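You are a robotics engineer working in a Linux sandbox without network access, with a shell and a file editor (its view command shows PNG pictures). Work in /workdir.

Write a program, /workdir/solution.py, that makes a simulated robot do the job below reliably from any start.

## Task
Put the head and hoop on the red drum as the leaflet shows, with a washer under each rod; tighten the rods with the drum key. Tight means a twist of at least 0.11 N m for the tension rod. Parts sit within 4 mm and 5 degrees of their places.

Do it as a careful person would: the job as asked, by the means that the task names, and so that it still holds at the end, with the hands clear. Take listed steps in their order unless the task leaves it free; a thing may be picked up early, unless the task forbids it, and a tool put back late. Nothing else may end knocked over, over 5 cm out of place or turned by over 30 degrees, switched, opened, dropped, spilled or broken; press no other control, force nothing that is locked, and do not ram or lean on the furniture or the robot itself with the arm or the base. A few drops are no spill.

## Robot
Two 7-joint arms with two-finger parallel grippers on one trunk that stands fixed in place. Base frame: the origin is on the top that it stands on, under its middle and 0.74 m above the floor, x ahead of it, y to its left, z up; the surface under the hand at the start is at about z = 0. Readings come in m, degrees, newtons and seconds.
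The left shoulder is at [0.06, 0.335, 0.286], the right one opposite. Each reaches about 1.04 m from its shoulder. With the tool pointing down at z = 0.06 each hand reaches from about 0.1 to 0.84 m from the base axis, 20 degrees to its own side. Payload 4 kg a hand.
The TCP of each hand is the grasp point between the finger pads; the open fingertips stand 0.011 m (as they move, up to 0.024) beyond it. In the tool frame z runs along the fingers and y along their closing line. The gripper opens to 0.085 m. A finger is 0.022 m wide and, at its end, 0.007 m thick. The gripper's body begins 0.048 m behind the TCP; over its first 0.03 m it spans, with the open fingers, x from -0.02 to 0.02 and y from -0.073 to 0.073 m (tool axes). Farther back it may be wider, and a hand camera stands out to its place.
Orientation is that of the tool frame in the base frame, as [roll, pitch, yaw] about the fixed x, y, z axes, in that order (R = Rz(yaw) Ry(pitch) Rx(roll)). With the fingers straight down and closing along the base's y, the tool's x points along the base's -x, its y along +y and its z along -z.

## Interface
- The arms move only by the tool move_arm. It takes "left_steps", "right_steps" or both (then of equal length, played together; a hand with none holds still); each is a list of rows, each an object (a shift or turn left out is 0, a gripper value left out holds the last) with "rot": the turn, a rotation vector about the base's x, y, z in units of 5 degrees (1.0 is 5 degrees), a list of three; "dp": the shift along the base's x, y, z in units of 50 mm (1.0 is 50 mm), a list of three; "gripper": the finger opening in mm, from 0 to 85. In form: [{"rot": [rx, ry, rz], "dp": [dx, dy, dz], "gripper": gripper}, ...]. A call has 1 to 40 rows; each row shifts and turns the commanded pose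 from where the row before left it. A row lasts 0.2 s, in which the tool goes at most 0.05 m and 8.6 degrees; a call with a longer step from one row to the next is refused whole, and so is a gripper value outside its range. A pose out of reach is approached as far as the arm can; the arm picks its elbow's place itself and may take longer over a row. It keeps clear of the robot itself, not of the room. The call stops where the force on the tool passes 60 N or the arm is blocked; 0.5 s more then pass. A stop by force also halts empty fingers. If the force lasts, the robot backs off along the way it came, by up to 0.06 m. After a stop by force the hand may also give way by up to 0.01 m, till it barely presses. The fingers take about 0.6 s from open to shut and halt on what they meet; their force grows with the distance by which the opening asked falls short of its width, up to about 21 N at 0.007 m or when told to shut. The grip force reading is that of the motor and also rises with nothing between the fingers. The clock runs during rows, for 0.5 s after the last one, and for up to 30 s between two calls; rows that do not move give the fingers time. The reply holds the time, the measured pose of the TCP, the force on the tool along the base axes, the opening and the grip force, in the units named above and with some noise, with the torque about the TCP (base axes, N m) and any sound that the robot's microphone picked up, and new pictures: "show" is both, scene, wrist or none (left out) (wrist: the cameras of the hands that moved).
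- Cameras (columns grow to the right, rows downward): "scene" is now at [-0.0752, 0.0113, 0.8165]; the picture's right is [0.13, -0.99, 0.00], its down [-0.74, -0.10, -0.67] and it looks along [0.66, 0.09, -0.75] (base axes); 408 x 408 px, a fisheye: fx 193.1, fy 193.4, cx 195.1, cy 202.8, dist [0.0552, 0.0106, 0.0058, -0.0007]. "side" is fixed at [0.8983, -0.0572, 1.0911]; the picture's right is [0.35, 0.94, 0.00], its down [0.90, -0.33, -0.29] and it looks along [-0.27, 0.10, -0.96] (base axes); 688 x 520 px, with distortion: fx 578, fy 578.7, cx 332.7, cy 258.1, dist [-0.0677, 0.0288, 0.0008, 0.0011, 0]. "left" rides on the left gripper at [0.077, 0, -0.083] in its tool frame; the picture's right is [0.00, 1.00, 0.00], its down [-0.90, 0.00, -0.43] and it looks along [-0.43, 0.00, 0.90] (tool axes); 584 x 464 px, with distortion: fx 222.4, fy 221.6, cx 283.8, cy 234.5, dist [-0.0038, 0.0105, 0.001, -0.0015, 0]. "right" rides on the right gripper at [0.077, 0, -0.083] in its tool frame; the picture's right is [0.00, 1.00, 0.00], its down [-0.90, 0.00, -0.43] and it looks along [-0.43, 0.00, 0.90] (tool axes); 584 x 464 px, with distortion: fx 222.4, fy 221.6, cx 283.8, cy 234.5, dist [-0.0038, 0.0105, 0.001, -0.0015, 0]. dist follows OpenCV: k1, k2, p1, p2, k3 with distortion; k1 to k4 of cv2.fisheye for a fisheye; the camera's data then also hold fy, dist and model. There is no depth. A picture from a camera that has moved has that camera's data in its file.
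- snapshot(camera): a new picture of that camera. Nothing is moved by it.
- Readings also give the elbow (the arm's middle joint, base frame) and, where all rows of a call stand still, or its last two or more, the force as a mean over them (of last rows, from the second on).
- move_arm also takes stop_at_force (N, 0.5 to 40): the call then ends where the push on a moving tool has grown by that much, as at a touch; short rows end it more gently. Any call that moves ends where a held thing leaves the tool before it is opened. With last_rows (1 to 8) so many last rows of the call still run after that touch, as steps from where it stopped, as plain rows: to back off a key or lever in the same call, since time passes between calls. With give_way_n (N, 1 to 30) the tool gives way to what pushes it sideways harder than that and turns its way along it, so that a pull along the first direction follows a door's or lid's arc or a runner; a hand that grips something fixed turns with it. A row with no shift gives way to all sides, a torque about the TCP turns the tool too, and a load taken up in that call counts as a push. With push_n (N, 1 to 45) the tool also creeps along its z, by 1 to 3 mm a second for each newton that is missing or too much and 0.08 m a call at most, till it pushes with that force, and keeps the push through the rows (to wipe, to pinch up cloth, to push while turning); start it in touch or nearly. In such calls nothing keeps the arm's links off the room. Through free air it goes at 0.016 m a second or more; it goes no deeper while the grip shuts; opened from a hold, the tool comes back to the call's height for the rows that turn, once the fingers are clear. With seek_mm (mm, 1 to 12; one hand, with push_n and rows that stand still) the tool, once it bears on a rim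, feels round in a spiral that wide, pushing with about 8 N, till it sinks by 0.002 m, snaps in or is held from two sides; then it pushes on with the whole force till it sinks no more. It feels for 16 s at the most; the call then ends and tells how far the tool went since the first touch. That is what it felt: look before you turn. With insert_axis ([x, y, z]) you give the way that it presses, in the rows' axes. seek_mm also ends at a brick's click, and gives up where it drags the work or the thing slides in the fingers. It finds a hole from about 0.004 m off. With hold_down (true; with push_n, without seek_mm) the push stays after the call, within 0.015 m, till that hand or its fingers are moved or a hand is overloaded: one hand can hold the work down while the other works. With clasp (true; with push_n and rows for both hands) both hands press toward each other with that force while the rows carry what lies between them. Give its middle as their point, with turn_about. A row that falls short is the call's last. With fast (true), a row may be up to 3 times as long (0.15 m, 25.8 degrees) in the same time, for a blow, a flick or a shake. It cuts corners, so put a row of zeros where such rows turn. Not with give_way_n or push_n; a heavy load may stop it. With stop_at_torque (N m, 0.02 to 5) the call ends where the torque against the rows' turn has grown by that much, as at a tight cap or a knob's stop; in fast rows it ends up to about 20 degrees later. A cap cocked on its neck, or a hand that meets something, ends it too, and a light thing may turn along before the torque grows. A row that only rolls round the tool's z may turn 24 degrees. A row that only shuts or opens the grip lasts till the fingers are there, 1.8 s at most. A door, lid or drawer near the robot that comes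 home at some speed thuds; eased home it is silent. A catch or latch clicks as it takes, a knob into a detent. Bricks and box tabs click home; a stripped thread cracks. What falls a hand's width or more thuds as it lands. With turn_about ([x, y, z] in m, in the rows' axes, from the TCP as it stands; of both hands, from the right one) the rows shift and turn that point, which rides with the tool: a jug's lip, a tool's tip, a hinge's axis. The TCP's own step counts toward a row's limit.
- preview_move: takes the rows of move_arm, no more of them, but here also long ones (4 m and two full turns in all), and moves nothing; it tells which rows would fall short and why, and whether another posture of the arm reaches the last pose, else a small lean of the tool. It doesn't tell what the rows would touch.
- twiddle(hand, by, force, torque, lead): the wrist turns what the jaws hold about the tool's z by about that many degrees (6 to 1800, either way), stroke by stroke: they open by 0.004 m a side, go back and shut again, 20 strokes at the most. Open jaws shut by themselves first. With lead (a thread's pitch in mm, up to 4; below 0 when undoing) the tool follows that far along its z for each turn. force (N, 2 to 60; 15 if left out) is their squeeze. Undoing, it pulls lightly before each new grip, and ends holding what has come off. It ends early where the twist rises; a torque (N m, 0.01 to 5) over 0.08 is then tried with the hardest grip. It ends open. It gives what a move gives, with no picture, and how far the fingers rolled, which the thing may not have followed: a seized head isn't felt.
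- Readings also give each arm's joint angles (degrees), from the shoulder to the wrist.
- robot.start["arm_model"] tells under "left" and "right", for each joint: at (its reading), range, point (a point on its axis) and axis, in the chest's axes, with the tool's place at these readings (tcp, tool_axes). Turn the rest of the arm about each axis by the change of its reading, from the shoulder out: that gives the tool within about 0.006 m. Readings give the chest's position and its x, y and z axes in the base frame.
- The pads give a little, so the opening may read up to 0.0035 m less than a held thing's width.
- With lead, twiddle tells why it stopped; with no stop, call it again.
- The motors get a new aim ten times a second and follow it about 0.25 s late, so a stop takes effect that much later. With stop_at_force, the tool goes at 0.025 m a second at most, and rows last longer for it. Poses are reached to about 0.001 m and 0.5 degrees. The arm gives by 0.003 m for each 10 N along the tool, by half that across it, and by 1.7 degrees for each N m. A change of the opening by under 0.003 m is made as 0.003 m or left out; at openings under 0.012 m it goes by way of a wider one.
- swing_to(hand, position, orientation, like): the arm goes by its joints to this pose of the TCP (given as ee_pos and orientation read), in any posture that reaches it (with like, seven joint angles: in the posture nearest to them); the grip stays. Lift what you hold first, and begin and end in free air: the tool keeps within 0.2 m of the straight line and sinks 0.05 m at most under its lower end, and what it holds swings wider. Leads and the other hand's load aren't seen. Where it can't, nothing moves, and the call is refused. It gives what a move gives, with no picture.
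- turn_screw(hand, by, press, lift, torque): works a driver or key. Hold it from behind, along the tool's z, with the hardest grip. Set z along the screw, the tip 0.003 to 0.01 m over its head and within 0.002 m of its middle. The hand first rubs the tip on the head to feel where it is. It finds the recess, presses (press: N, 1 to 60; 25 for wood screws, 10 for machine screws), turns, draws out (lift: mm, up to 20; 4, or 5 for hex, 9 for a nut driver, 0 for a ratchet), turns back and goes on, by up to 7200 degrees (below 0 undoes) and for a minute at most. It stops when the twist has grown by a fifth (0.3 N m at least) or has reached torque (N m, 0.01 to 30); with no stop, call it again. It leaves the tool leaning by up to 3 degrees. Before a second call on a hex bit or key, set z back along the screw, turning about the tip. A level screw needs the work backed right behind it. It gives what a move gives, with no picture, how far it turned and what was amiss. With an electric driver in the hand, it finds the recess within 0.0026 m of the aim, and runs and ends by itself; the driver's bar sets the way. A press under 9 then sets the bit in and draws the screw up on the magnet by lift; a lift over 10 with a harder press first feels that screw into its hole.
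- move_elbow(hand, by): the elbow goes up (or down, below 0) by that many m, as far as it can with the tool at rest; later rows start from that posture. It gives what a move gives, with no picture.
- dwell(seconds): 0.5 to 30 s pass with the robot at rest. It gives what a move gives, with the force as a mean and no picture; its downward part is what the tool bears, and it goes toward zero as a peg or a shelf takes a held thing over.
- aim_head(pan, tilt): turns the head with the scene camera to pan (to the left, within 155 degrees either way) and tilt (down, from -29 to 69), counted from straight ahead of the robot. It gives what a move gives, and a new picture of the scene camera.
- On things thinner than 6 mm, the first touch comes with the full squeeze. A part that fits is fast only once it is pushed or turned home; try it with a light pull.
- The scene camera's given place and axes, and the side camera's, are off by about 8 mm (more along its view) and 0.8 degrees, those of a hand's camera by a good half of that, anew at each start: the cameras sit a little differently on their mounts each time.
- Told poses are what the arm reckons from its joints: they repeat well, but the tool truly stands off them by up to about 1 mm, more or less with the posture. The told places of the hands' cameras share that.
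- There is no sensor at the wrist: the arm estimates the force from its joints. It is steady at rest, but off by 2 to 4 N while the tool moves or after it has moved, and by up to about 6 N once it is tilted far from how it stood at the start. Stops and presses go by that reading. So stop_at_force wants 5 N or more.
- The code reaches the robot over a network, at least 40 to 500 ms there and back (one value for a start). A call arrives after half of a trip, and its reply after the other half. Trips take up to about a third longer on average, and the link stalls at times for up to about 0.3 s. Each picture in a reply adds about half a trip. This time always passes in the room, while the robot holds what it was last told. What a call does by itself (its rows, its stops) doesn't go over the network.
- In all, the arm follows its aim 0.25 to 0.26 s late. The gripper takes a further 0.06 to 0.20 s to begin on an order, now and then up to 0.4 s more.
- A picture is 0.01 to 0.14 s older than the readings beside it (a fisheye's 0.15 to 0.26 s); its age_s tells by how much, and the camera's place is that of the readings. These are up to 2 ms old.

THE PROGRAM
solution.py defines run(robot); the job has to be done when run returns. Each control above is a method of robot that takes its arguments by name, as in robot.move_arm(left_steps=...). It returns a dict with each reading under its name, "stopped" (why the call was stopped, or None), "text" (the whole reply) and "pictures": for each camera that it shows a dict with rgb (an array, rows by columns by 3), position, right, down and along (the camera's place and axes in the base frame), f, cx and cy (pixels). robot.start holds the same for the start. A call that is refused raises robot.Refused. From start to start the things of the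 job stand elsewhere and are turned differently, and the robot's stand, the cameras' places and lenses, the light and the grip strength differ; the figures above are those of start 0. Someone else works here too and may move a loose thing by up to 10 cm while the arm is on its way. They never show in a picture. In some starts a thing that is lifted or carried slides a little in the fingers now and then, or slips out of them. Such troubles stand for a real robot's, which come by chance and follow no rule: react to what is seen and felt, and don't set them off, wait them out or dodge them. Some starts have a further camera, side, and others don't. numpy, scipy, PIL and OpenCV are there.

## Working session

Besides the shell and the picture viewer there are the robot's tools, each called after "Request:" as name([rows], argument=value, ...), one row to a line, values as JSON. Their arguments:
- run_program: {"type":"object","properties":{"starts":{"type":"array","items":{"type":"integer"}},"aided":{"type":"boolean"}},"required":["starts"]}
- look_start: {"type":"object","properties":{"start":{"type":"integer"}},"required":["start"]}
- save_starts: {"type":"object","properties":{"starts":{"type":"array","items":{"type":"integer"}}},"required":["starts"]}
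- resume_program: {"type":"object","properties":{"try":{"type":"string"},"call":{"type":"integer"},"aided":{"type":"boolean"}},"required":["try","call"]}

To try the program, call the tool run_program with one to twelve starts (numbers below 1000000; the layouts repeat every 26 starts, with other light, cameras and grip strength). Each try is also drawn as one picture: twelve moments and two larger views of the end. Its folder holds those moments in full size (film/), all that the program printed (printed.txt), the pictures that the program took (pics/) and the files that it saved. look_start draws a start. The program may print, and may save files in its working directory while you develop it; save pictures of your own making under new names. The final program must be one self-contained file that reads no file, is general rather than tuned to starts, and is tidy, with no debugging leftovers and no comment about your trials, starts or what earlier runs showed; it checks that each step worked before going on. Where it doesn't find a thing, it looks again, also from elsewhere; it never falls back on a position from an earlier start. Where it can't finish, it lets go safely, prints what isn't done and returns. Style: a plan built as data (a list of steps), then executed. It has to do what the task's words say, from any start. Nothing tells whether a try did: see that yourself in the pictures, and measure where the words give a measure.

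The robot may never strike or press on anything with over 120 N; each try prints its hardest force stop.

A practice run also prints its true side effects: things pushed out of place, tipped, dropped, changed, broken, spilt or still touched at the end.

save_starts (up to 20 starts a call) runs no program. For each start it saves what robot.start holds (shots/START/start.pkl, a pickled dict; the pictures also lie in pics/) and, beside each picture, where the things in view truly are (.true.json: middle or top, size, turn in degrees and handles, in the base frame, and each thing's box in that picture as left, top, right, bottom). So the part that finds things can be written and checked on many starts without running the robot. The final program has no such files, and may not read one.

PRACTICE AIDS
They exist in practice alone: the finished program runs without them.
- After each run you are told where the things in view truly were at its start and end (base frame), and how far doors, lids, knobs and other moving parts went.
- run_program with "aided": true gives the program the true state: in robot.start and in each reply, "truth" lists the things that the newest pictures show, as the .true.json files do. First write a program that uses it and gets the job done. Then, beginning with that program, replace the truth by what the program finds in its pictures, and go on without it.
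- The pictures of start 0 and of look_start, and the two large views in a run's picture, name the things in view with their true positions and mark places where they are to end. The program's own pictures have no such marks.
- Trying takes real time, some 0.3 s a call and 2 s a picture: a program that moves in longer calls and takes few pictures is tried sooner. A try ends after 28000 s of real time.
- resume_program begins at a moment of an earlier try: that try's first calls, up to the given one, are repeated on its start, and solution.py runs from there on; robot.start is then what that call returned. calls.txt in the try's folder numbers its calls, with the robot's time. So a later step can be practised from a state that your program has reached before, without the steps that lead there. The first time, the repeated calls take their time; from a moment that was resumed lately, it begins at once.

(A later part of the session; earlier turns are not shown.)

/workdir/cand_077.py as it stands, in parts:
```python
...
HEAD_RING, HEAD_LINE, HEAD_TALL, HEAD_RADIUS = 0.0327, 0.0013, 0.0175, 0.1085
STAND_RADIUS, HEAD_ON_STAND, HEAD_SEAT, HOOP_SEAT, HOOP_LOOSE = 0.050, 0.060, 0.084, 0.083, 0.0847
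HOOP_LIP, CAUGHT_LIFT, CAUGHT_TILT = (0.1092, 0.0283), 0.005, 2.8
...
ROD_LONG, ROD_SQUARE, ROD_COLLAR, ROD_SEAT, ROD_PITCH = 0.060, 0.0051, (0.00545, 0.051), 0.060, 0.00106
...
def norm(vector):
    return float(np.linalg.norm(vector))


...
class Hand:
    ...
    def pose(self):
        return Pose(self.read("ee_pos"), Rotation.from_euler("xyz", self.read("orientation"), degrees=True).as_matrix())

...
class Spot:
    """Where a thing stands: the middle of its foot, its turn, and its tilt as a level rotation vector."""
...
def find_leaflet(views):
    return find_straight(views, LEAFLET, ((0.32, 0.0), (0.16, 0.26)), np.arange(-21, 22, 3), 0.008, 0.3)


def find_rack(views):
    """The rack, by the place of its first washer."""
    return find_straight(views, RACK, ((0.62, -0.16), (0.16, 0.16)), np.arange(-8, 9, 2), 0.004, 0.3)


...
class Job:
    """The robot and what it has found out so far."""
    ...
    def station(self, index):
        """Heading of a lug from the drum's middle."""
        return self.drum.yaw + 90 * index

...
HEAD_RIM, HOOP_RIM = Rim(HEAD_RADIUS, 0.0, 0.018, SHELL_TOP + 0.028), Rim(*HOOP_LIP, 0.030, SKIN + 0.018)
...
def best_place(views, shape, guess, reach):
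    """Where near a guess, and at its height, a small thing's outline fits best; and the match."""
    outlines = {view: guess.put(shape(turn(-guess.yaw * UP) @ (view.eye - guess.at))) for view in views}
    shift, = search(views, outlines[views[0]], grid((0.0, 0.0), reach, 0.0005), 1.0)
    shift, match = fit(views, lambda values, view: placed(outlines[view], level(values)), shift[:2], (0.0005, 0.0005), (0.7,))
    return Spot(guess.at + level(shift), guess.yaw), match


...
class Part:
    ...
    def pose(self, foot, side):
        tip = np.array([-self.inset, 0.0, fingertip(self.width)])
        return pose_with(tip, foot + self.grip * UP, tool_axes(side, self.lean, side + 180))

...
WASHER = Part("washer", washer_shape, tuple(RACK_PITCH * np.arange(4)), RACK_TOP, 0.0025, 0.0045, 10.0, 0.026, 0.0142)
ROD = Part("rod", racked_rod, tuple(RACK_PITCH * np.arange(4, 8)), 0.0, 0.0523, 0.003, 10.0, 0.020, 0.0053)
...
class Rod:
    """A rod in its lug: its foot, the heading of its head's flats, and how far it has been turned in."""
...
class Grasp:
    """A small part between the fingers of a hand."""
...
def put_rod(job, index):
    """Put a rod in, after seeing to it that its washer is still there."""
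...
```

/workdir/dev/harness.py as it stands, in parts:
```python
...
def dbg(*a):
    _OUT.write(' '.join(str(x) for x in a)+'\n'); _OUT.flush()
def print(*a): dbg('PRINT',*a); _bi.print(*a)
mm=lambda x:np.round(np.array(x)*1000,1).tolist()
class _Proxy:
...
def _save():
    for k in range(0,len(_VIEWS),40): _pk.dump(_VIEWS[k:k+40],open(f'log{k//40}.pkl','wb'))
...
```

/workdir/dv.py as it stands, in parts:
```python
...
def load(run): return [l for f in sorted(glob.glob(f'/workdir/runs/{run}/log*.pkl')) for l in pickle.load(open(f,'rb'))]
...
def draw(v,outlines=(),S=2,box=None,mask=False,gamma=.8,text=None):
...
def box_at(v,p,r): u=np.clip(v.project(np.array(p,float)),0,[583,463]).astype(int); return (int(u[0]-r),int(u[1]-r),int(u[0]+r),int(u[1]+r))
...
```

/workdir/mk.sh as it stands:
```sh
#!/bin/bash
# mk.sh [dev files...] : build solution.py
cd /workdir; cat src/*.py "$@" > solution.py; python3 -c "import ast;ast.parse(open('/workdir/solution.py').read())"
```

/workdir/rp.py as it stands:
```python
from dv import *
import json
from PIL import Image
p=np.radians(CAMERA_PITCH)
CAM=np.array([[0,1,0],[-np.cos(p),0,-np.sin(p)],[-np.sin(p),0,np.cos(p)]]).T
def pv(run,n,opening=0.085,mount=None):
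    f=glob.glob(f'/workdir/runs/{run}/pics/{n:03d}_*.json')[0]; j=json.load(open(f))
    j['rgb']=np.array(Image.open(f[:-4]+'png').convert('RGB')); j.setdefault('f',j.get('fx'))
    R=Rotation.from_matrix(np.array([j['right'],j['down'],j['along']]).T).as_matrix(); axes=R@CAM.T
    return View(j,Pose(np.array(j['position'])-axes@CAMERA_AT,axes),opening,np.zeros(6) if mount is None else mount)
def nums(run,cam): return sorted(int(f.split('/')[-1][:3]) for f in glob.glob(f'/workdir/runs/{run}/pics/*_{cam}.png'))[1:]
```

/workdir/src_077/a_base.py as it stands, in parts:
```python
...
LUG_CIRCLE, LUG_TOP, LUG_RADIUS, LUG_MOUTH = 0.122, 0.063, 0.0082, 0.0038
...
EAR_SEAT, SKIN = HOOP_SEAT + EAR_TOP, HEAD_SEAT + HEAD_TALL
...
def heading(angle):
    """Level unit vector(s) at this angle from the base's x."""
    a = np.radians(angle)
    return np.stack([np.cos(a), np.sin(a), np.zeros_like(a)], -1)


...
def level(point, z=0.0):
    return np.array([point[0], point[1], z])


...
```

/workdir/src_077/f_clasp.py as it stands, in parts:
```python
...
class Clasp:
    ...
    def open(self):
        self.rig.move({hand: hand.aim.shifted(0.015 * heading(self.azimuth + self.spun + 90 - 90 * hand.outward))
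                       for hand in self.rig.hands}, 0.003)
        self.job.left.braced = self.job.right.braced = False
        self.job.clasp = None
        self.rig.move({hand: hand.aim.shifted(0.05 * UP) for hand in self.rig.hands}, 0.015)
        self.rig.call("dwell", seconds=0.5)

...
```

View /workdir/v/a.png

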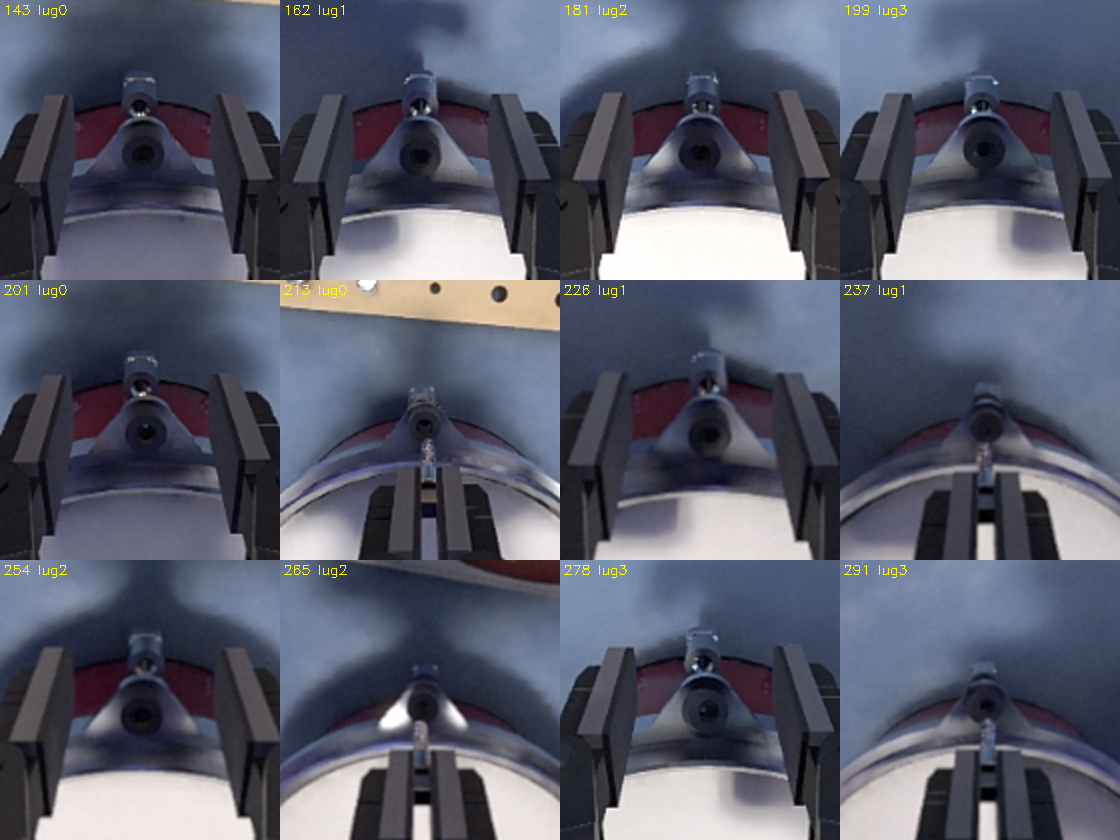

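```bash
cd /workdir; python3 - <<'E'
from rp import *
ims=[]
run='077_start108'; M,c,y,ring,_=pickle.load(open(f'/tmp/{run}.pkl','rb'))
def one(run,n,p,r,S):
    cam='left' if n in nums(run,'left') else 'right'; v=pv(run,n,0.04,M[cam])
    return cv2.resize(draw(v,[],S=S,box=box_at(v,p,r),text=f'{run[-3:]}:{n}'),(280,280))
lug=lambda k:level(c,EAR_SEAT)+LUG_CIRCLE*heading(y+90*k)
ims+=[one(run,n,lug(3),35,4) for n in (291,325,327,364)]
ims+=[one(run,n,level(c,SKIN),140,1) for n in (315,352,389,404)]
run='077_start116'; M,c,y,ring,_=pickle.load(open(f'/tmp/{run}.pkl','rb'))
ims+=[one(run,n,lug(k),50,2.8) for n,k in ((151,0),(172,1),(192,2),(213,3),(216,0),(231,0),(323,0),(691,0))]
cv2.imwrite('v/a.png',np.vstack([np.hstack(ims[i:i+4]) for i in (0,4,8,12)]))
E
sed -n 288,352p runs/077_start108/calls.txt | awk '{printf "%s:%s%s ", $1,$2,($4=="move_arm"?"":"("$4")")}'
```

```text
288:512.6 289:513.8 290:514.9 291:516.4 292:517.2 293:518.4 294:520.0 295:520.8 296:521.9 297:523.1 298:525.6 299:526.4 300:527.6 301:528.8 302:530.5 303:531.3 304:532.5 305:536.5 306:540.1 307:540.2(snapshot) 308:543.1 309:543.2(snapshot) 310:546.6 311:546.7(snapshot) 312:551.2 313:551.3(snapshot) 314:556.8 315:556.9(snapshot) 316:560.9 317:565.1 318:565.2(snapshot) 319:566.5 320:566.6(snapshot) 321:568.1 322:569.3 323:570.8 324:571.6 325:572.8 326:574.5 327:575.3 328:576.5 329:577.7 330:578.9 331:581.9 332:583.5 333:585.1 334:586.5 335:587.5 336:589.3 337:590.5 338:591.5 339:593.4 340:597.2 341:600.9 342:601.0(snapshot) 343:603.9 344:604.0(snapshot) 345:607.5 346:607.6(snapshot) 347:608.6 348:611.2 349:611.3(snapshot) 350:614.3 351:614.4(snapshot) 352:617.8 
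```

View /workdir/v/a.png

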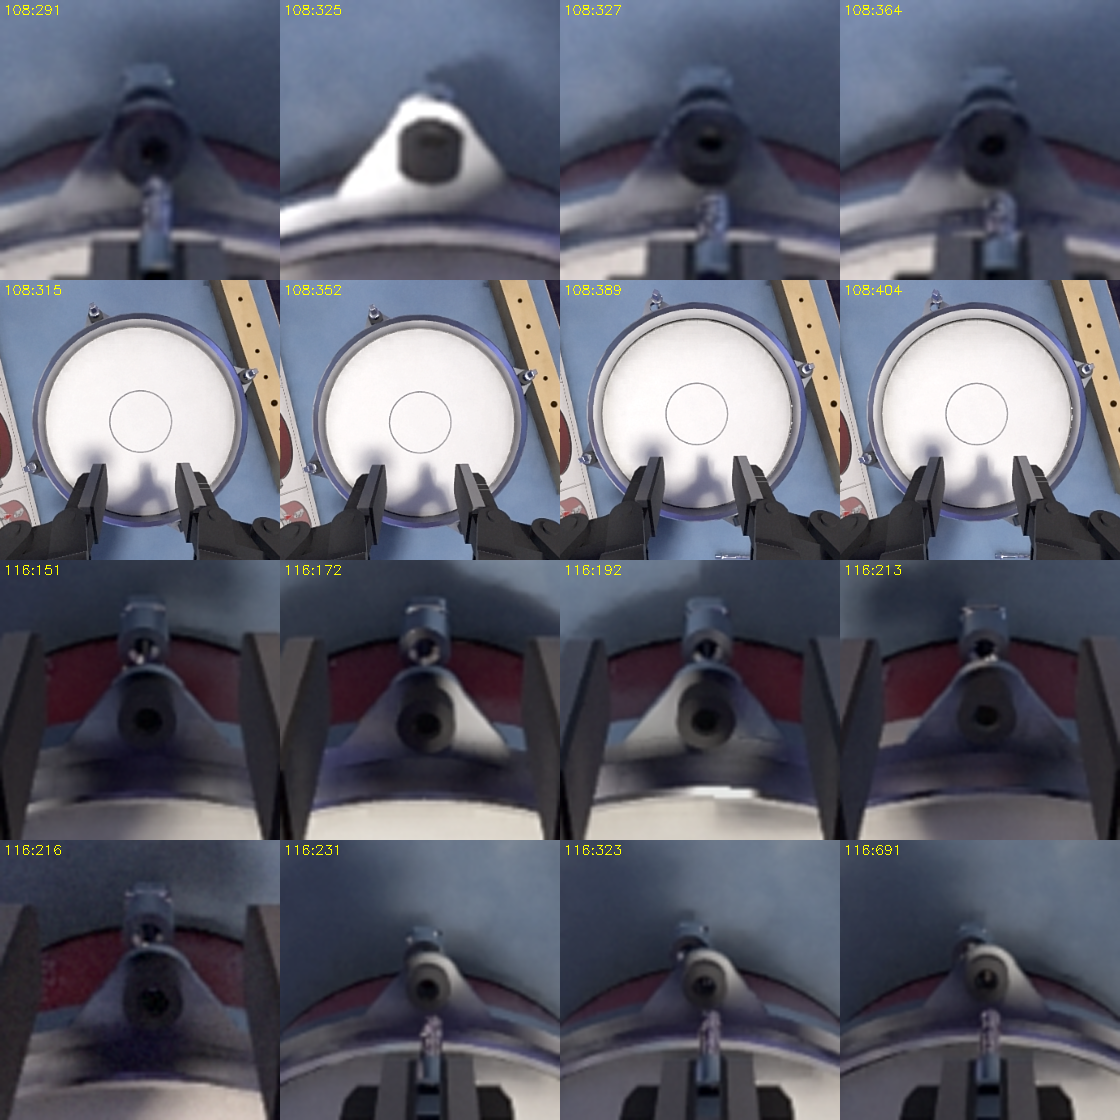

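```bash
cd /workdir; cat > rp3.py <<'E'
from rp import *
for run,pic,k,hand in (('077_start116',229,0,'right'),('077_start108',289,3,'left')):
    M,c,y,ring,_=pickle.load(open(f'/tmp/{run}.pkl','rb'))
    allp=sorted(nums(run,'left')+nums(run,'right')); snaps=[int(l.split()[0]) for l in open(f'runs/{run}/calls.txt') if 'snapshot' in l]
    print(run,len(allp),len(snaps),'call',snaps[allp.index(pic)])
    vs=[pv(run,n,mount=M['right']) for n in (30,32)]
    st=dict(M=M,c=c,y=y,ring=ring,rack=find_rack(vs).at,k=k,hand=hand)
    lf=find_leaflet(vs); st['leaf']=(lf.at,lf.yaw)
    seat=Spot(level(c,EAR_SEAT)+LUG_CIRCLE*heading(y+90*k),y+90*k)
    n,cam=(216,'left') if k==0 else (278,'right')
    w,m=best_place([pv(run,n,0.04,M[cam])],washer_on_ear,seat,0.006); st['w']=w.at
    views=[pv(run,n,0.0053,M[hand]) for n in (pic,pic+2)]
    w2,m2=best_place(views,washer_on_ear,w,0.004)
    print(' lug',mm(seat.at),'washer',mm(w.at),m,'survey',mm(w2.at),m2,[mm(best_place([v],washer_on_ear,w,0.004)[0].at) for v in views])
    pickle.dump(st,open(f'/tmp/st{run[-3:]}.pkl','wb'))
E
python3 rp3.py
cat > dev/s23.py <<'E'
def _near(hand,p):
    T=_ROBOT[0].snapshot(camera=hand.name).get('truth') or []
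    dbg('   TRUE',*[f"{t['name'].split()[-1]} {t['centre']} y{t['yaw']} t{t['tilt']};" for t in T if t['name'] in('drum shell','drum hoop') or t['name'].startswith(('sleeved','tension')) and norm(level(np.array(t['centre'])-p))<0.04])
_thr0=thread_rod
def thread_rod(grasp,*a):
    r=_thr0(grasp,*a); dbg('THREAD',r,[mm(x) for x in a],'foot',mm(grasp.foot)); _near(grasp.hand,grasp.foot); return r
_low0=Grasp.lower
def _low(self,*a):
    r=_low0(self,*a); dbg('LOWER foot',mm(self.foot)); _near(self.hand,self.foot); return r
Grasp.lower=_low
def run(robot):
    _MOST[0]=130; _LONGEST[0]=170
    robot=_ROBOT[0]=_Proxy(robot); s0=_pk.load(open('/workdir/shots/0/start.pkl','rb')); robot.start=dict(robot.start); robot.start.setdefault('arm_model',s0['arm_model'])
    job=Job(robot); st=_pk.load(open('/tmp/st116.pkl' if job.right.opening<0.01 else '/tmp/st108.pkl','rb')); k=st['k']
    for h in job.rig.hands: h.mount=st['M'][h.name]
    job.drum,job.ring,job.rack,job.leaflet,job.stand=Spot(st['c'],st['y']),st['ring'],Spot(st['rack']),Spot(*st['leaf']),np.array([0.54,-0.295,0])
    job.drum_shape+=[(HEAD_RADIUS,HEAD_SEAT+0.008),(0.112,EAR_SEAT),(HOOP_LIP[0],HOOP_SEAT+HOOP_RIM.tall)]; job.lug_top=EAR_SEAT
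    job.washers={i:Spot(job.lug(i,EAR_SEAT),job.station(i)) for i in range(4)}; job.washers[k].at=st['w']
    job.rods={i:Rod(job.lug(i,ROD_SEAT),0) for i in range(k)}; job.emptied=set(WASHER.slots)
    hand=getattr(job,st['hand']); job.held=Grasp(hand,ROD,hand.pose.at); p=ROD.pose(np.zeros(3),0.0); job.held.tip=(-p.at)@p.axes*(1,0,1)
    try:
        put_rod(job,k); dbg('OK')
    except Exception: dbg('FAIL',_tb.format_exc()[-200:])
    _save()
E
cp cand_077.py final_077.py; ./mk.sh dev/harness.py dev/s23.py
```

```text
077_start116 95 95 call 194
 lug [570.28, 67.39, 94.0] washer [571.73, 64.81, 94.0] 0.5272523215193432 survey [571.38, 66.39, 94.0] 0.5617421024613187 [[571.5, 66.52, 94.0], [571.33, 66.23, 94.0]]
077_start108 92 92 call 249
 lug [469.42, -149.9, 94.0] washer [467.14, -148.61, 94.0] 0.4128265064452449 survey [467.71, -149.44, 94.0] 0.5151963045151089 [[467.68, -149.44, 94.0], [467.34, -149.48, 94.0]]
```

Request:
resume_program(try="077_start116", call=193, aided=true)

```text
start 116: the program ran to its end; ended at 375 s after 0 calls; force stops 0; side effects: tom rod0 is still touched; picture: runs/078_start116/film.png
truly, at the start (base frame, m): drum shell middle [0.516, -0.043, 0.05], turned 109.0 degrees; drum head middle [0.56, -0.295, 0.069], turned 90.0 degrees; drum hoop middle [0.525, 0.253, 0.015], turned -172.0 degrees; sleeved washer middle [0.694, -0.17, 0.033], turned 90.0 degrees; sleeved washer middle [0.694, -0.132, 0.033], turned 90.0 degrees; sleeved washer middle [0.694, -0.094, 0.033], turned 90.0 degrees; sleeved washer middle [0.694, -0.056, 0.033], turned 90.0 degrees; tension rod middle [0.694, -0.018, 0.03], turned 90.0 degrees; tension rod middle [0.694, 0.02, 0.03], turned 90.0 degrees; tension rod middle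 [0.694, 0.058, 0.03], turned 90.0 degrees; tension rod middle [0.694, 0.096, 0.03], turned 90.0 degrees; leaflet middle [0.207, -0.041, 0.133], turned 95.0 degrees; drum key middle [0.694, 0.145, 0.05], turned -180.0 degrees; yellow patch lead middle [0.415, 0.532, 0.004]; yellow patch plug middle [0.276, 0.508, 0.008], turned -90.0 degrees
truly, at the end (base frame, m): drum shell middle [0.516, -0.043, 0.05], turned 109.0 degrees; drum head middle [0.516, -0.043, 0.093], turned 90.0 degrees; drum hoop middle [0.516, -0.043, 0.098], turned -162.0 degrees; sleeved washer middle [0.571, 0.066, 0.097], turned 153.0 degrees; sleeved washer middle [0.408, 0.012, 0.097], turned -116.0 degrees; sleeved washer middle [0.461, -0.152, 0.097], turned -26.0 degrees; sleeved washer middle [0.625, -0.098, 0.097], turned 63.0 degrees; tension rod middle [0.561, 0.043, 0.157], turned 153.0 degrees; tension rod middle [0.694, 0.02, 0.03], turned 90.0 degrees; tension rod middle [0.694, 0.058, 0.03], turned 90.0 degrees; tension rod middle [0.694, 0.096, 0.03], turned 90.0 degrees; drum key middle [0.694, 0.145, 0.05], turned -180.0 degrees; yellow patch lead middle [0.415, 0.532, 0.004]; yellow patch plug middle [0.276, 0.508, 0.008], turned -90.0 degrees; yellow patch plug middle [0.276, 0.556, 0.008], turned -90.0 degrees; green patch lead middle [0.415, 0.625, 0.004]
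```

Request:
resume_program(try="077_start108", call=248, aided=true)

```text
start 108: the program ran to its end; ended at 449 s after 0 calls; force stops 0; side effects: tom rod3 is still touched; picture: runs/079_start108/film.png
truly, at the start (base frame, m): drum shell middle [0.458, -0.027, 0.05], turned -130.0 degrees; drum head middle [0.51, -0.295, 0.069], turned 90.0 degrees; drum hoop middle [0.539, 0.334, 0.015], turned -98.0 degrees; sleeved washer middle [0.644, -0.17, 0.033], turned 90.0 degrees; sleeved washer middle [0.644, -0.132, 0.033], turned 90.0 degrees; sleeved washer middle [0.644, -0.094, 0.033], turned 90.0 degrees; sleeved washer middle [0.644, -0.056, 0.033], turned 90.0 degrees; tension rod middle [0.644, -0.018, 0.03], turned 90.0 degrees; tension rod middle [0.644, 0.02, 0.03], turned 90.0 degrees; tension rod middle [0.644, 0.058, 0.03], turned 90.0 degrees; tension rod middle [0.644, 0.096, 0.03], turned 90.0 degrees; drum key middle [0.644, 0.145, 0.05], turned -180.0 degrees; leaflet middle [0.188, 0.048, 0.133], turned 85.0 degrees
truly, at the end (base frame, m): drum shell middle [0.458, -0.028, 0.05], turned -130.0 degrees; drum head middle [0.457, -0.028, 0.093], turned 92.0 degrees; drum hoop middle [0.457, -0.028, 0.098], turned -130.0 degrees; sleeved washer middle [0.579, -0.017, 0.097], turned 101.0 degrees; sleeved washer middle [0.447, 0.094, 0.097], turned -173.0 degrees; sleeved washer middle [0.336, -0.039, 0.097], turned -85.0 degrees; sleeved washer middle [0.469, -0.148, 0.099], turned -78.0 degrees; tension rod middle [0.58, -0.017, 0.09], turned 96.0 degrees; tension rod middle [0.447, 0.094, 0.09], turned -175.0 degrees; tension rod middle [0.337, -0.039, 0.09], turned -85.0 degrees; tension rod middle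 [0.465, -0.127, 0.157], turned 5.0 degrees; leaflet middle [0.188, 0.048, 0.133], turned 85.0 degrees; microphone barrel middle [0.29, -0.63, 0.052], turned -90.0 degrees; drum key middle [0.644, 0.145, 0.05], turned -180.0 degrees; microphone body middle [0.32, -0.73, 0.024], turned -90.0 degrees
```

```bash
cd /workdir; cp final_077.py solution.py; for r in 078_start116 079_start108; do echo == $r; grep -v " view " runs/$r/out.txt | cut -c1-215 | head -48; done
```

```text
== 078_start116
FAIL _MOST[0] or _time.time()-_T0>_LONGEST[0]: raise RuntimeError('harness limit')
                                                          ^^^^^^^^^^^^^^^^^^^^^^^^^^^^^^^^^^^
RuntimeError: harness limit

== 079_start108
FAIL _MOST[0] or _time.time()-_T0>_LONGEST[0]: raise RuntimeError('harness limit')
                                                          ^^^^^^^^^^^^^^^^^^^^^^^^^^^^^^^^^^^
RuntimeError: harness limit
```

```bash
cd /workdir; cmp solution.py final_077.py; wc -l src/*.py; cat dev/s23.py; cat dev/harness.py | head -80
```

```text
   160 src/a_base.py
   157 src/b_view.py
   223 src/c_rig.py
   185 src/d_find.py
   172 src/e_job.py
   275 src/f_clasp.py
   314 src/g_small.py
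   263 src/h_key.py
   370 src/i_lost.py
    30 src/y_plan.py
    68 src/z_run.py
  2217 total
def _near(hand,p):
    T=_ROBOT[0].snapshot(camera=hand.name).get('truth') or []
    dbg('   TRUE',*[f"{t['name'].split()[-1]} {t['centre']} y{t['yaw']} t{t['tilt']};" for t in T if t['name'] in('drum shell','drum hoop') or t['name'].startswith(('sleeved','tension')) and norm(level(np.array(t['centre'])-p))<0.04])
_thr0=thread_rod
def thread_rod(grasp,*a):
    r=_thr0(grasp,*a); dbg('THREAD',r,[mm(x) for x in a],'foot',mm(grasp.foot)); _near(grasp.hand,grasp.foot); return r
_low0=Grasp.lower
def _low(self,*a):
    r=_low0(self,*a); dbg('LOWER foot',mm(self.foot)); _near(self.hand,self.foot); return r
Grasp.lower=_low
def run(robot):
    _MOST[0]=130; _LONGEST[0]=170
    robot=_ROBOT[0]=_Proxy(robot); s0=_pk.load(open('/workdir/shots/0/start.pkl','rb')); robot.start=dict(robot.start); robot.start.setdefault('arm_model',s0['arm_model'])
    job=Job(robot); st=_pk.load(open('/tmp/st116.pkl' if job.right.opening<0.01 else '/tmp/st108.pkl','rb')); k=st['k']
    for h in job.rig.hands: h.mount=st['M'][h.name]
    job.drum,job.ring,job.rack,job.leaflet,job.stand=Spot(st['c'],st['y']),st['ring'],Spot(st['rack']),Spot(*st['leaf']),np.array([0.54,-0.295,0])
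    job.drum_shape+=[(HEAD_RADIUS,HEAD_SEAT+0.008),(0.112,EAR_SEAT),(HOOP_LIP[0],HOOP_SEAT+HOOP_RIM.tall)]; job.lug_top=EAR_SEAT
    job.washers={i:Spot(job.lug(i,EAR_SEAT),job.station(i)) for i in range(4)}; job.washers[k].at=st['w']
    job.rods={i:Rod(job.lug(i,ROD_SEAT),0) for i in range(k)}; job.emptied=set(WASHER.slots)
    hand=getattr(job,st['hand']); job.held=Grasp(hand,ROD,hand.pose.at); p=ROD.pose(np.zeros(3),0.0); job.held.tip=(-p.at)@p.axes*(1,0,1)
    try:
        put_rod(job,k); dbg('OK')
    except Exception: dbg('FAIL',_tb.format_exc()[-200:])
    _save()


# ================= development harness (never part of the final program)
import pickle as _pk, os as _os, time as _time, traceback as _tb, builtins as _bi
_MADE=[0]; _MOST=[1100]; _LONGEST=[4200]; _T0=_time.time()
_OUT=open('out.txt','w'); _VIEWS=[]; _TAG=['']; _N=[0]; _W=[110]; _ROBOT=[None]; _TRUTH=[None]
def dbg(*a):
    _OUT.write(' '.join(str(x) for x in a)+'\n'); _OUT.flush()
def print(*a): dbg('PRINT',*a); _bi.print(*a)
mm=lambda x:np.round(np.array(x)*1000,1).tolist()
class _Proxy:
    def __init__(s,r): s._r=r; s.start=r.start; s.Refused=r.Refused
    def __getattr__(s,n):
        f=getattr(s._r,n)
        def g(**k):
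            _N[0]+=1; _MADE[0]+=1
            if _MADE[0]>_MOST[0] or _time.time()-_T0>_LONGEST[0]: raise RuntimeError('harness limit')
            r=f(**k)
            if r.get('truth') is not None: _TRUTH[0]=r['truth']
            if n!='snapshot':
                hs=[h for h in('left','right') if h+'_steps' in k or k.get('hand')==h or n=='dwell']
                ex=[l for l in r['text'].split('\n') if not l.startswith(('time','left_','right_','chest','head pan','left joints','right joints'))]
                dbg(f"  #{_N[0]} t={r['time']} {n if n!='move_arm' else len(k.get('left_steps') or k.get('right_steps'))}",*[f"{h[0]} {mm(r[h+'_ee_pos'])} {r[h+'_orientation']} F{r[h+'_contact_force']} Tz{r[h+'_ft_torque'][2]} w{r[h+'_grip_width']*1000:.1f} q7={r[h+'_joint angles'][6]}" for h in hs],('>> '+' | '.join(e[:_W[0]] for e in ex)) if ex else '')
            return r
        return g
_look0=Hand.look
def _look(self):
    v=_look0(self)
    _VIEWS.append(dict(tag=_TAG[0],n=_N[0],cam=self.name,pic=v.picture,at=v.pose.at,axes=v.pose.axes,opening=v.opening,mount=self.mount.copy(),truth=_TRUTH[0]))
    dbg(f'  #{_N[0]} view {len(_VIEWS)-1} {self.name}')
    return v
Hand.look=_look
def _save():
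    for k in range(0,len(_VIEWS),40): _pk.dump(_VIEWS[k:k+40],open(f'log{k//40}.pkl','wb'))
def true(name): return [t for t in (_TRUTH[0] or []) if t['name']==name]
def _tr(names=('drum shell','drum head','drum hoop')):
    T=_ROBOT[0].snapshot(camera='scene').get('truth') or []
    dbg('   TRUE',*[f"{t['name'][5:]} {t['centre']} y{t['yaw']} t{t['tilt']};" for t in T if t['name'] in names])
def _trace(name):
    f=globals()[name]
    def g(*a,**k):
        r=f(*a,**k); dbg('   =',name,_fmt(r)); return r
    globals()[name]=g
def _fmt(r):
    if isinstance(r,Spot): return f'Spot({mm(r.at)},{r.yaw:.2f},{np.round(r.tilt,2).tolist()})'
    if isinstance(r,tuple): return '('+', '.join(_fmt(x) for x in r)+')'
    if isinstance(r,np.ndarray): return str(mm(r))
    if isinstance(r,float): return f'{r:.4g}'
    return str(r)
for _n in ('find_ring','find_shell','find_turn','refit_hoop','find_hoop','find_leaflet','find_rack','solve_mount','choose_clasp','with_ears','resting_hoop'): _trace(_n)
def _dump(job,index):
    rig=job.rig; robot=rig.robot; rig.robot=None; rd=rig.readings; rig.readings={k:v for k,v in rd.items() if k!='pictures'}
    import copyreg
    try: _pk.dump(_flat(job),open(f'state_{index:02d}_{_N[0]}.pkl','wb'))
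    finally: rig.robot=robot; rig.readings=rd
def _flat(o):
    if isinstance(o,Hand): return ('Hand',o.name)
    if isinstance(o,Job): return dict(job={k:_flat(v) for k,v in vars(o).items() if k not in('rig','left','right')},hands={h.name:{k:_flat(v) for k,v in vars(h).items() if k!='rig'} for h in o.rig.hands})
    if hasattr(o,'__dataclass_fields__'): return ('DC',type(o).__name__,{k:_flat(v) for k,v in vars(o).items()})
    if isinstance(o,list): return [_flat(x) for x in o]
    if isinstance(o,dict): return {k:_flat(v) for k,v in o.items()}
    return o
def _unflat(o,job):
    if isinstance(o,tuple) and o and isinstance(o[0],str) and o[0]=='Hand': return getattr(job,o[1])
    if isinstance(o,tuple) and o and isinstance(o[0],str) and o[0]=='DC': return globals()[o[1]](**{k:_unflat(v,job) for k,v in o[2].items()})
    if isinstance(o,list): return [_unflat(x,job) for x in o]
    if isinstance(o,dict): return {k:_unflat(v,job) for k,v in o.items()}
    return o
def _restore(robot,path):
    import glob as _g
    path=_g.glob(path)[0]; st=_pk.load(open(path,'rb')); _N[0]=int(path[:-4].split('_')[-1])
    s0=_pk.load(open('/workdir/shots/0/start.pkl','rb')); robot.start=dict(robot.start); robot.start.setdefault('arm_model',s0['arm_model'])
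    job=Job(robot)
    for k,v in st['job'].items(): setattr(job,k,_unflat(v,job))
    for h in job.rig.hands:
        for k,v in st['hands'][h.name].items(): setattr(h,k,_unflat(v,job))
    return job
_locate0=locate
def locate(views,shape,guess,reach=0.005,least=0.25):
    r=_locate0(views,shape,guess,reach,-9)
```

```bash
cd /workdir; cat src/g_small.py
```

```text
# ---------------------------------------------------------------- washers and rods
# A shape gives a part's outline, about the middle of its foot, as seen from an eye in the part's axes.

EAR_EDGE = np.vstack([arc(0.0107, -0.003, 20, -58, 58),
                      *(segment((0.006, 0.0089 * s, -0.003), (-0.007, 0.0184 * s, -0.003), 10) for s in (1, -1))])
WASHER_TRIES = [(ahead, 0.0, 0.0) for ahead in (0.0, 0.002, -0.002, 0.004, -0.004)]
WASHER_PLAY = 0.0015  # how far a rod can stand off the middle of an ear's hole


def washer_shape(eye):
    return np.vstack([post(eye, WASHER_RADIUS, 0.0, WASHER_TALL), arc(WASHER_BORE, WASHER_TALL - 0.001, 14)])


def rod_shape(eye):
    corners = ROD_SQUARE / np.sqrt(2) * heading(np.arange(45, 406, 90)) + ROD_LONG * UP
    return np.vstack([arc(*ROD_COLLAR, 28), *(segment(a, b, 4) for a, b in zip(corners, corners[1:]))])


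def key_shape(eye):
    return block(eye, KEY_WING, KEY_TALL, 0.003)


def bare_ear(eye):
    return np.vstack([EAR_EDGE, arc(0.0040, -0.0015, 20)])


def washer_on_ear(eye):
    return np.vstack([EAR_EDGE, washer_shape(eye)])


def racked_rod(eye):
    edges = [segment((x, -0.025, RACK_TOP), (x, 0.025, RACK_TOP), 14) for x in (-RACK_HALF, RACK_HALF)]
    holes = [arc(0.0033, RACK_TOP, 12, centre=(0.0, y)) for y in (-RACK_PITCH, 0.0, RACK_PITCH)]
    return np.vstack([rod_shape(eye), *edges, *holes])


def rack_end(eye):
    """The top of the rack, about the foot of the key's peg."""
    end = RACK_ENDS[1] - KEY_SLOT
    return np.vstack([*(segment((x, -0.04, 0.0), (x, end, 0.0), 20) for x in (-RACK_HALF, RACK_HALF)),
                      segment((-RACK_HALF, end, 0.0), (RACK_HALF, end, 0.0), 24)])


def racked_key(eye):
    return np.vstack([key_shape(eye), rack_end(eye)])


def over_ear(shape, spot, station):
    """The shape of a part that stands at a lug, with the washer and the ear below its head."""
    below = placed(np.vstack([EAR_EDGE, arc(WASHER_RADIUS, WASHER_TALL, 28)]), (EAR_SEAT - spot.at[2]) * UP, station - spot.yaw)
    return lambda eye: np.vstack([shape(eye), below])


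def best_place(views, shape, guess, reach):
    """Where near a guess, and at its height, a small thing's outline fits best; and the match."""
    outlines = {view: guess.put(shape(turn(-guess.yaw * UP) @ (view.eye - guess.at))) for view in views}
    shift, = search(views, outlines[views[0]], grid((0.0, 0.0), reach, 0.0005), 1.0)
    shift, match = fit(views, lambda values, view: placed(outlines[view], level(values)), shift[:2], (0.0005, 0.0005), (0.7,))
    return Spot(guess.at + level(shift), guess.yaw), match


def locate(views, shape, guess, reach=0.005, least=0.25):
    """A small thing near a guess; None if it is not there."""
    found, match = best_place(views, shape, guess, reach)
    return found if match > least else None


@dataclass
class Part:
    """A kind of small part, and how the fingers take it."""
    name: str
    racked: object  # its shape in the rack
    slots: tuple  # its places along the rack
    foot: float  # the height of its foot there
    grip: float  # the height of the fingertips over its foot
    inset: float  # how far from the middle of the pads it is held
    lean: float
    opening: float
    width: float

    def pose(self, foot, side):
        tip = np.array([-self.inset, 0.0, fingertip(self.width)])
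        return pose_with(tip, foot + self.grip * UP, tool_axes(side, self.lean, side + 180))

    def home(self, job, index=0):
        return Spot(level(job.slot(self.slots[index]), self.foot), job.rack.yaw)


WASHER = Part("washer", washer_shape, tuple(RACK_PITCH * np.arange(4)), RACK_TOP, 0.0025, 0.0045, 10.0, 0.026, 0.0142)
ROD = Part("rod", racked_rod, tuple(RACK_PITCH * np.arange(4, 8)), 0.0, 0.0523, 0.003, 10.0, 0.020, 0.0053)
KEY = Part("key", racked_key, (KEY_SLOT,), RACK_TOP, 0.027, 0.0, 0.0, 0.024, 0.007)


@dataclass
class Rod:
    """A rod in its lug: its foot, the heading of its head's flats, and how far it has been turned in."""
    at: np.ndarray
    yaw: float
    turned: float = 0.0

    @property
    def socket(self):
        """Where the key's foot is when it is on this rod."""
        return self.at + (ROD_LONG - KEY_SOCKET) * UP


class Grasp:
    """A small part between the fingers of a hand."""

    def __init__(self, hand, part, foot):
        self.hand, self.part = hand, part
        self.tip = (foot - hand.pose.at) @ hand.pose.axes * (1, 0, 1)

    def pose(self, foot, side):
        return pose_with(self.tip, foot, self.part.pose(foot, side).axes)

    @property
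    def foot(self):
        return self.hand.pose.point(self.tip)

    def holds(self):
        return -0.002 < self.hand.opening - self.part.width < 0.003

    def check(self):
        if not self.holds():
            raise Trouble(f"the {self.part.name} is no longer in the fingers")

    def survey(self, job, foot, side):
        """Two views of what lies below, with the part's foot carried to a place."""
        views = [job.alone(self.hand).look_from(self.pose(foot - inward * heading(side), side)) for inward in (0.022, 0.0)]
        self.check()
        return views

    def aim_at(self, foot, side):
        self.hand.settle(self.pose(foot, side), self.tip)

    def lower(self, z, force=6.0):
        """Straight down until the part's foot is at this height or touches; give its height."""
        self.hand.feel(self.hand.aim.shifted((z - self.foot[2]) * UP), force)
        self.check()
        return self.foot[2]

    def insert(self, mouth, side, least, most, force, tries):
        """Sink the part's foot in at a mouth; where it meets the edge, lift it and try a little beside."""
        for ahead, aside, twist in tries:
            self.aim_at(mouth + turn(side * UP) @ (ahead, aside, 0.007), side + twist)
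            if self.lower(mouth[2] - most, force) < mouth[2] - least:
                return
            self.hand.rise(0.007)
        raise Trouble(f"the {self.part.name} did not go in")

    def firm(self):
        """Whether the part holds the hand still against a slight sway to either side."""
        hand, rest, places = self.hand, self.hand.aim, []
        across = rest.axes[:, 1]
        for sway in (0.002, -0.002):
            hand.rig.play({hand: [rest.shifted(sway * across)] * 3})
            places.append(hand.pose.at @ across)
        hand.move(rest)
        return places[0] - places[1] < 0.0007

    def regrip(self, foot):
        """Open on the standing part, and shut again with the tool's axis over its foot."""
        hand = self.hand
        hand.grip(self.part.opening)
        hand.rise(0.003)
        pose = self.part.pose(foot, hand.pose.side)
        hand.aim = hand.pose
        hand.move(pose)
        hand.grip(0.0)
        self.tip = (foot - hand.pose.at) @ hand.pose.axes * (1, 0, 1)
        self.check()


def room(job, hand, part, foot, side, drum=True):
    """How much clearance and reach a hand has to spare when it holds a part at a place."""
    pose = part.pose(foot, side)
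    body = gripper_points(part.opening)
    gap = job.gaps(pose.point(body[body[:, 2] < -0.01]), drum).min()
    return min(gap, hand.spare_reach(pose.shifted(0.03 * UP)))


def room_at_lug(job, hand, part, index):
    foot = job.lug(index, EAR_SEAT if part is WASHER else EAR_SEAT + WASHER_TALL)
    return room(job, hand, part, foot, job.station(index), drum=False)


def hand_for_lug(job, part, index):
    return max(job.rig.hands, key=lambda hand: room_at_lug(job, hand, part, index))


def seize(job, hand, part, foot, side):
    """Come down on a standing part and shut the fingers on it; None if they don't get it."""
    pose = part.pose(foot, side)
    if norm(level(pose.at - hand.aim.at)) > 0.01:
        hand.travel(pose.shifted(0.022 * UP), CRUISE, part.opening)
    hand.settle(pose.shifted(0.008 * UP), (foot - pose.at) @ pose.axes)
    hand.feel(hand.aim.shifted((pose.at[2] - hand.pose.at[2]) * UP))
    hand.grip(0.0)
    if (grasp := Grasp(hand, part, foot)).holds():
        job.held = grasp
    else:
        hand.grip(part.opening)
        hand.rise(0.022)
    return job.held


def take(job, hand, part, shape, guess, side):
    """Look and feel for a part that should stand at a place, and take hold of it; None if it is not there."""
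    hover = part.pose(guess.at + 0.022 * UP, side)
    found = locate([hand.look_from(hover, CRUISE, part.opening)], shape, guess, 0.0035)
    if found is None:
        found = locate([hand.look_from(hover.shifted(0.015 * UP - 0.05 * heading(side)), 0.0)], shape, guess, 0.008, 0.3)
    return seize(job, hand, part, (found or guess).at, side)


def fetch(job, part, index):
    """A part from the rack, else from its lug or wherever it has fallen, in the hand that has the most room."""
    home = part.home(job, index)

    def ease(hand, side):
        return (min(room(job, hand, part, home.at, side), room_at_lug(job, hand, part, index), 0.02)
                - 0.00002 * abs(side) + 0.01 * hand.spare_reach(part.pose(home.at, side)))
    hand, side = max(product(job.rig.hands, home.yaw + np.array([0, 90, -90])), key=lambda pair: ease(*pair))
    maybe_upturned = part is WASHER and part.slots[index] in job.emptied
    if not maybe_upturned and (grasp := take(job, job.alone(hand), part, part.racked, home, side)):
        job.emptied.add(part.slots[index])
        hand.rise(RACK_TOP + 0.014 - part.foot, 0.006)
        grasp.check()
        return grasp
    shape, z = (washer_shape, EAR_SEAT) if part is WASHER else (rod_shape, LUG_TOP)
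    hand, fallen = hand_for_lug(job, part, index), Spot(job.lug(index, z), job.station(index))
    return take(job, job.alone(hand), part, shape, fallen, fallen.yaw) or retrieve(job, part, hand)


def let_go(job, rise=0.03):
    hand = job.held.hand
    hand.grip(job.held.part.width + 0.011)
    job.held = None
    hand.rise(rise)


def washer_sits(job, hand, index):
    """Whether a washer is on its ear. A dark bare ear looks much like one, so in doubt the fingers feel for it."""
    ear = Spot(job.lug(index, EAR_SEAT), job.station(index))
    pose = Pose(ear.at + 0.052 * UP + 0.02 * heading(ear.yaw), tool_axes(ear.yaw, WASHER.lean, ear.yaw + 180))
    views = [job.alone(hand).look_from(pose, CRUISE, 0.04)]
    (washer, covered), (_, bare) = (best_place(views, shape, ear, 0.006) for shape in (washer_on_ear, bare_ear))
    if covered < max(bare - 0.02, 0.40):
        if seize(job, hand, WASHER, washer.at, ear.yaw) is None:
            return False
        let_go(job)
    job.washers[index] = washer
    return True


def put_washer(job, index):
    side, seat, grasp = job.station(index), job.lug(index, EAR_SEAT), job.held or fetch(job, WASHER, index)
    ear = locate(grasp.survey(job, seat + 0.035 * UP, side), bare_ear, Spot(seat, side), 0.006, 0.22)
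    if ear is None:
        raise Trouble("an ear of the hoop was not found")
    grasp.aim_at(ear.at + 0.009 * UP, side)
    grasp.lower(EAR_SEAT + 0.0005)
    let_go(job)
    if not washer_sits(job, grasp.hand, index):
        raise Trouble("a washer does not sit on its ear")


def thread_rod(grasp, axis, side, swing):
    """Push a rod down along an axis, its tip swung a little off it; tell whether the lug's thread took it."""
    hand, along = grasp.hand, (swing - ROD.grip * UP) / norm(swing - ROD.grip * UP)
    axes = turn(np.degrees(np.cross(-UP, along))) @ ROD.pose(axis, side).axes
    hand.settle(pose_with(grasp.tip, level(axis + swing, LUG_TOP + 0.006), axes), grasp.tip)
    unloaded = hand.read("contact_force")[2]
    stopped = hand.feel(hand.aim.shifted((grasp.foot[2] - ROD_SEAT + 0.002) * along), 8.0)
    grasp.check()
    if stopped and hand.read("contact_force")[2] <= unloaded:
        return False  # the tip has bounced off the lug's mouth, where a sway would shake the drum
    return grasp.firm() or grasp.firm()


def feed_rod(job, grasp, index):
    """Pass a rod down through its washer until the lug's thread takes it."""
    side, washer = job.station(index), job.washers[index]
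    washer = locate(grasp.survey(job, washer.at + (WASHER_TALL + 0.025) * UP, side), washer_on_ear, washer, 0.004, 0.17)
    if washer is None:
        raise Trouble("a washer was not found on its ear")
    grasp.insert(washer.at + WASHER_TALL * UP, side, 0.008, 0.030, 6.0, WASHER_TRIES)
    toward = level(job.lug(index) - washer.at)
    axis = washer.at + toward * min(0.55, WASHER_PLAY / norm(toward))
    for swing in [np.zeros(3), *0.0025 * heading(bearing(toward) + np.array([0, 72, -72, 144, -144]))]:
        if thread_rod(grasp, axis, side, swing):
            return
        grasp.hand.rise(LUG_TOP + 0.005 - grasp.foot[2], 0.004)
    grasp.aim_at(level(washer.at, LUG_TOP + 0.008), side)
    raise Trouble("a rod does not go into its lug")


def put_rod(job, index):
    """Put a rod in, after seeing to it that its washer is still there."""
    if job.held is None:
        bare = not washer_sits(job, hand_for_lug(job, ROD, index), index)
    else:
        bare = job.held.part is WASHER
    if bare:
        put_washer(job, index)
    grasp = job.held or fetch(job, ROD, index)
    if norm(grasp.foot - job.lug(index, LUG_TOP)) > 0.01 or not grasp.firm():
        feed_rod(job, grasp, index)
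    by_corners = grasp.hand.opening > ROD.width + 0.0015
    job.rods[index] = Rod(level(grasp.foot, ROD_SEAT), job.station(index) + 45 * by_corners)
    let_go(job)
```

```bash
cd /workdir; cat src/z_run.py
```

```text
def free_hands(job):
    """Put down what is clasped, leave the key on its rod, and lift the hands into free air."""
    if job.clasp is not None:
        job.clasp.put_back()
    for hand in job.rig.hands:
        hand.braced, hand.aim = False, hand.pose
    if job.held is not None and (job.key_on is not None or not job.held.holds()):
        (leave_key if job.held.part is KEY else let_go)(job)
    if job.pinch is not None and not job.pinch.holds():
        job.pinch = None
    for hand in job.rig.hands:
        if hand.opening < 0.023 and all(load is None or load.hand is not hand for load in (job.held, job.pinch)):
            hand.grip(0.024)
    job.rig.move({hand: hand.within_reach(hand.aim.shifted(max(CRUISE - hand.aim.at[2], 0.0) * UP)) for hand in job.rig.hands}, 0.01)
    if job.pinch is not None:
        job.pinch.lay_on_head()


def recover(job):
    """After trouble: free the hands, and see where the drum is and how its hoop lies."""
    free_hands(job)
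    unwind_arms(job)
    if len(job.drum_shape) > 1:
        hand = job.left if job.held is not None and job.held.hand is job.right else job.right
        locate_drum(job, job.alone(hand))
        if job.lug_top == EAR_SEAT and len(job.rods) < 4:
            seat_hoop(job, hand, inspect_hoop(job, hand))


def lay_down(job):
    """Set a held small part down on the table, beside the drum."""
    if job.held is not None:
        hand = job.alone(job.held.hand)
        hand.travel(job.held.pose(level(job.drum.at, 0.03) + 0.19 * heading(90 * hand.outward), 0.0), CRUISE)
        job.held.lower(0.0)
        let_go(job)


def attempt(job, name, action, *arguments):
    """Do one step of the plan, trying again after trouble; tell whether it is done."""
    for retry in range(TRIES):
        try:
            if retry:
                recover(job)
            action(job, *arguments)
            return True
        except Trouble as trouble:
            print(f"{name}: {trouble}")
    return False


def give_up(job, steps):
    for action in (free_hands, lay_down, clear_hands):
        try:
            action(job)
        except Trouble as trouble:
            print(f"while letting go: {trouble}")
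    print("Not done: " + "; ".join(name for name, *_ in steps))


def run(robot):
    job = Job(robot)
    for number, step in enumerate(PLAN):
        if not attempt(job, *step):
            return give_up(job, PLAN[number:])
    print("The drum is assembled.")
```

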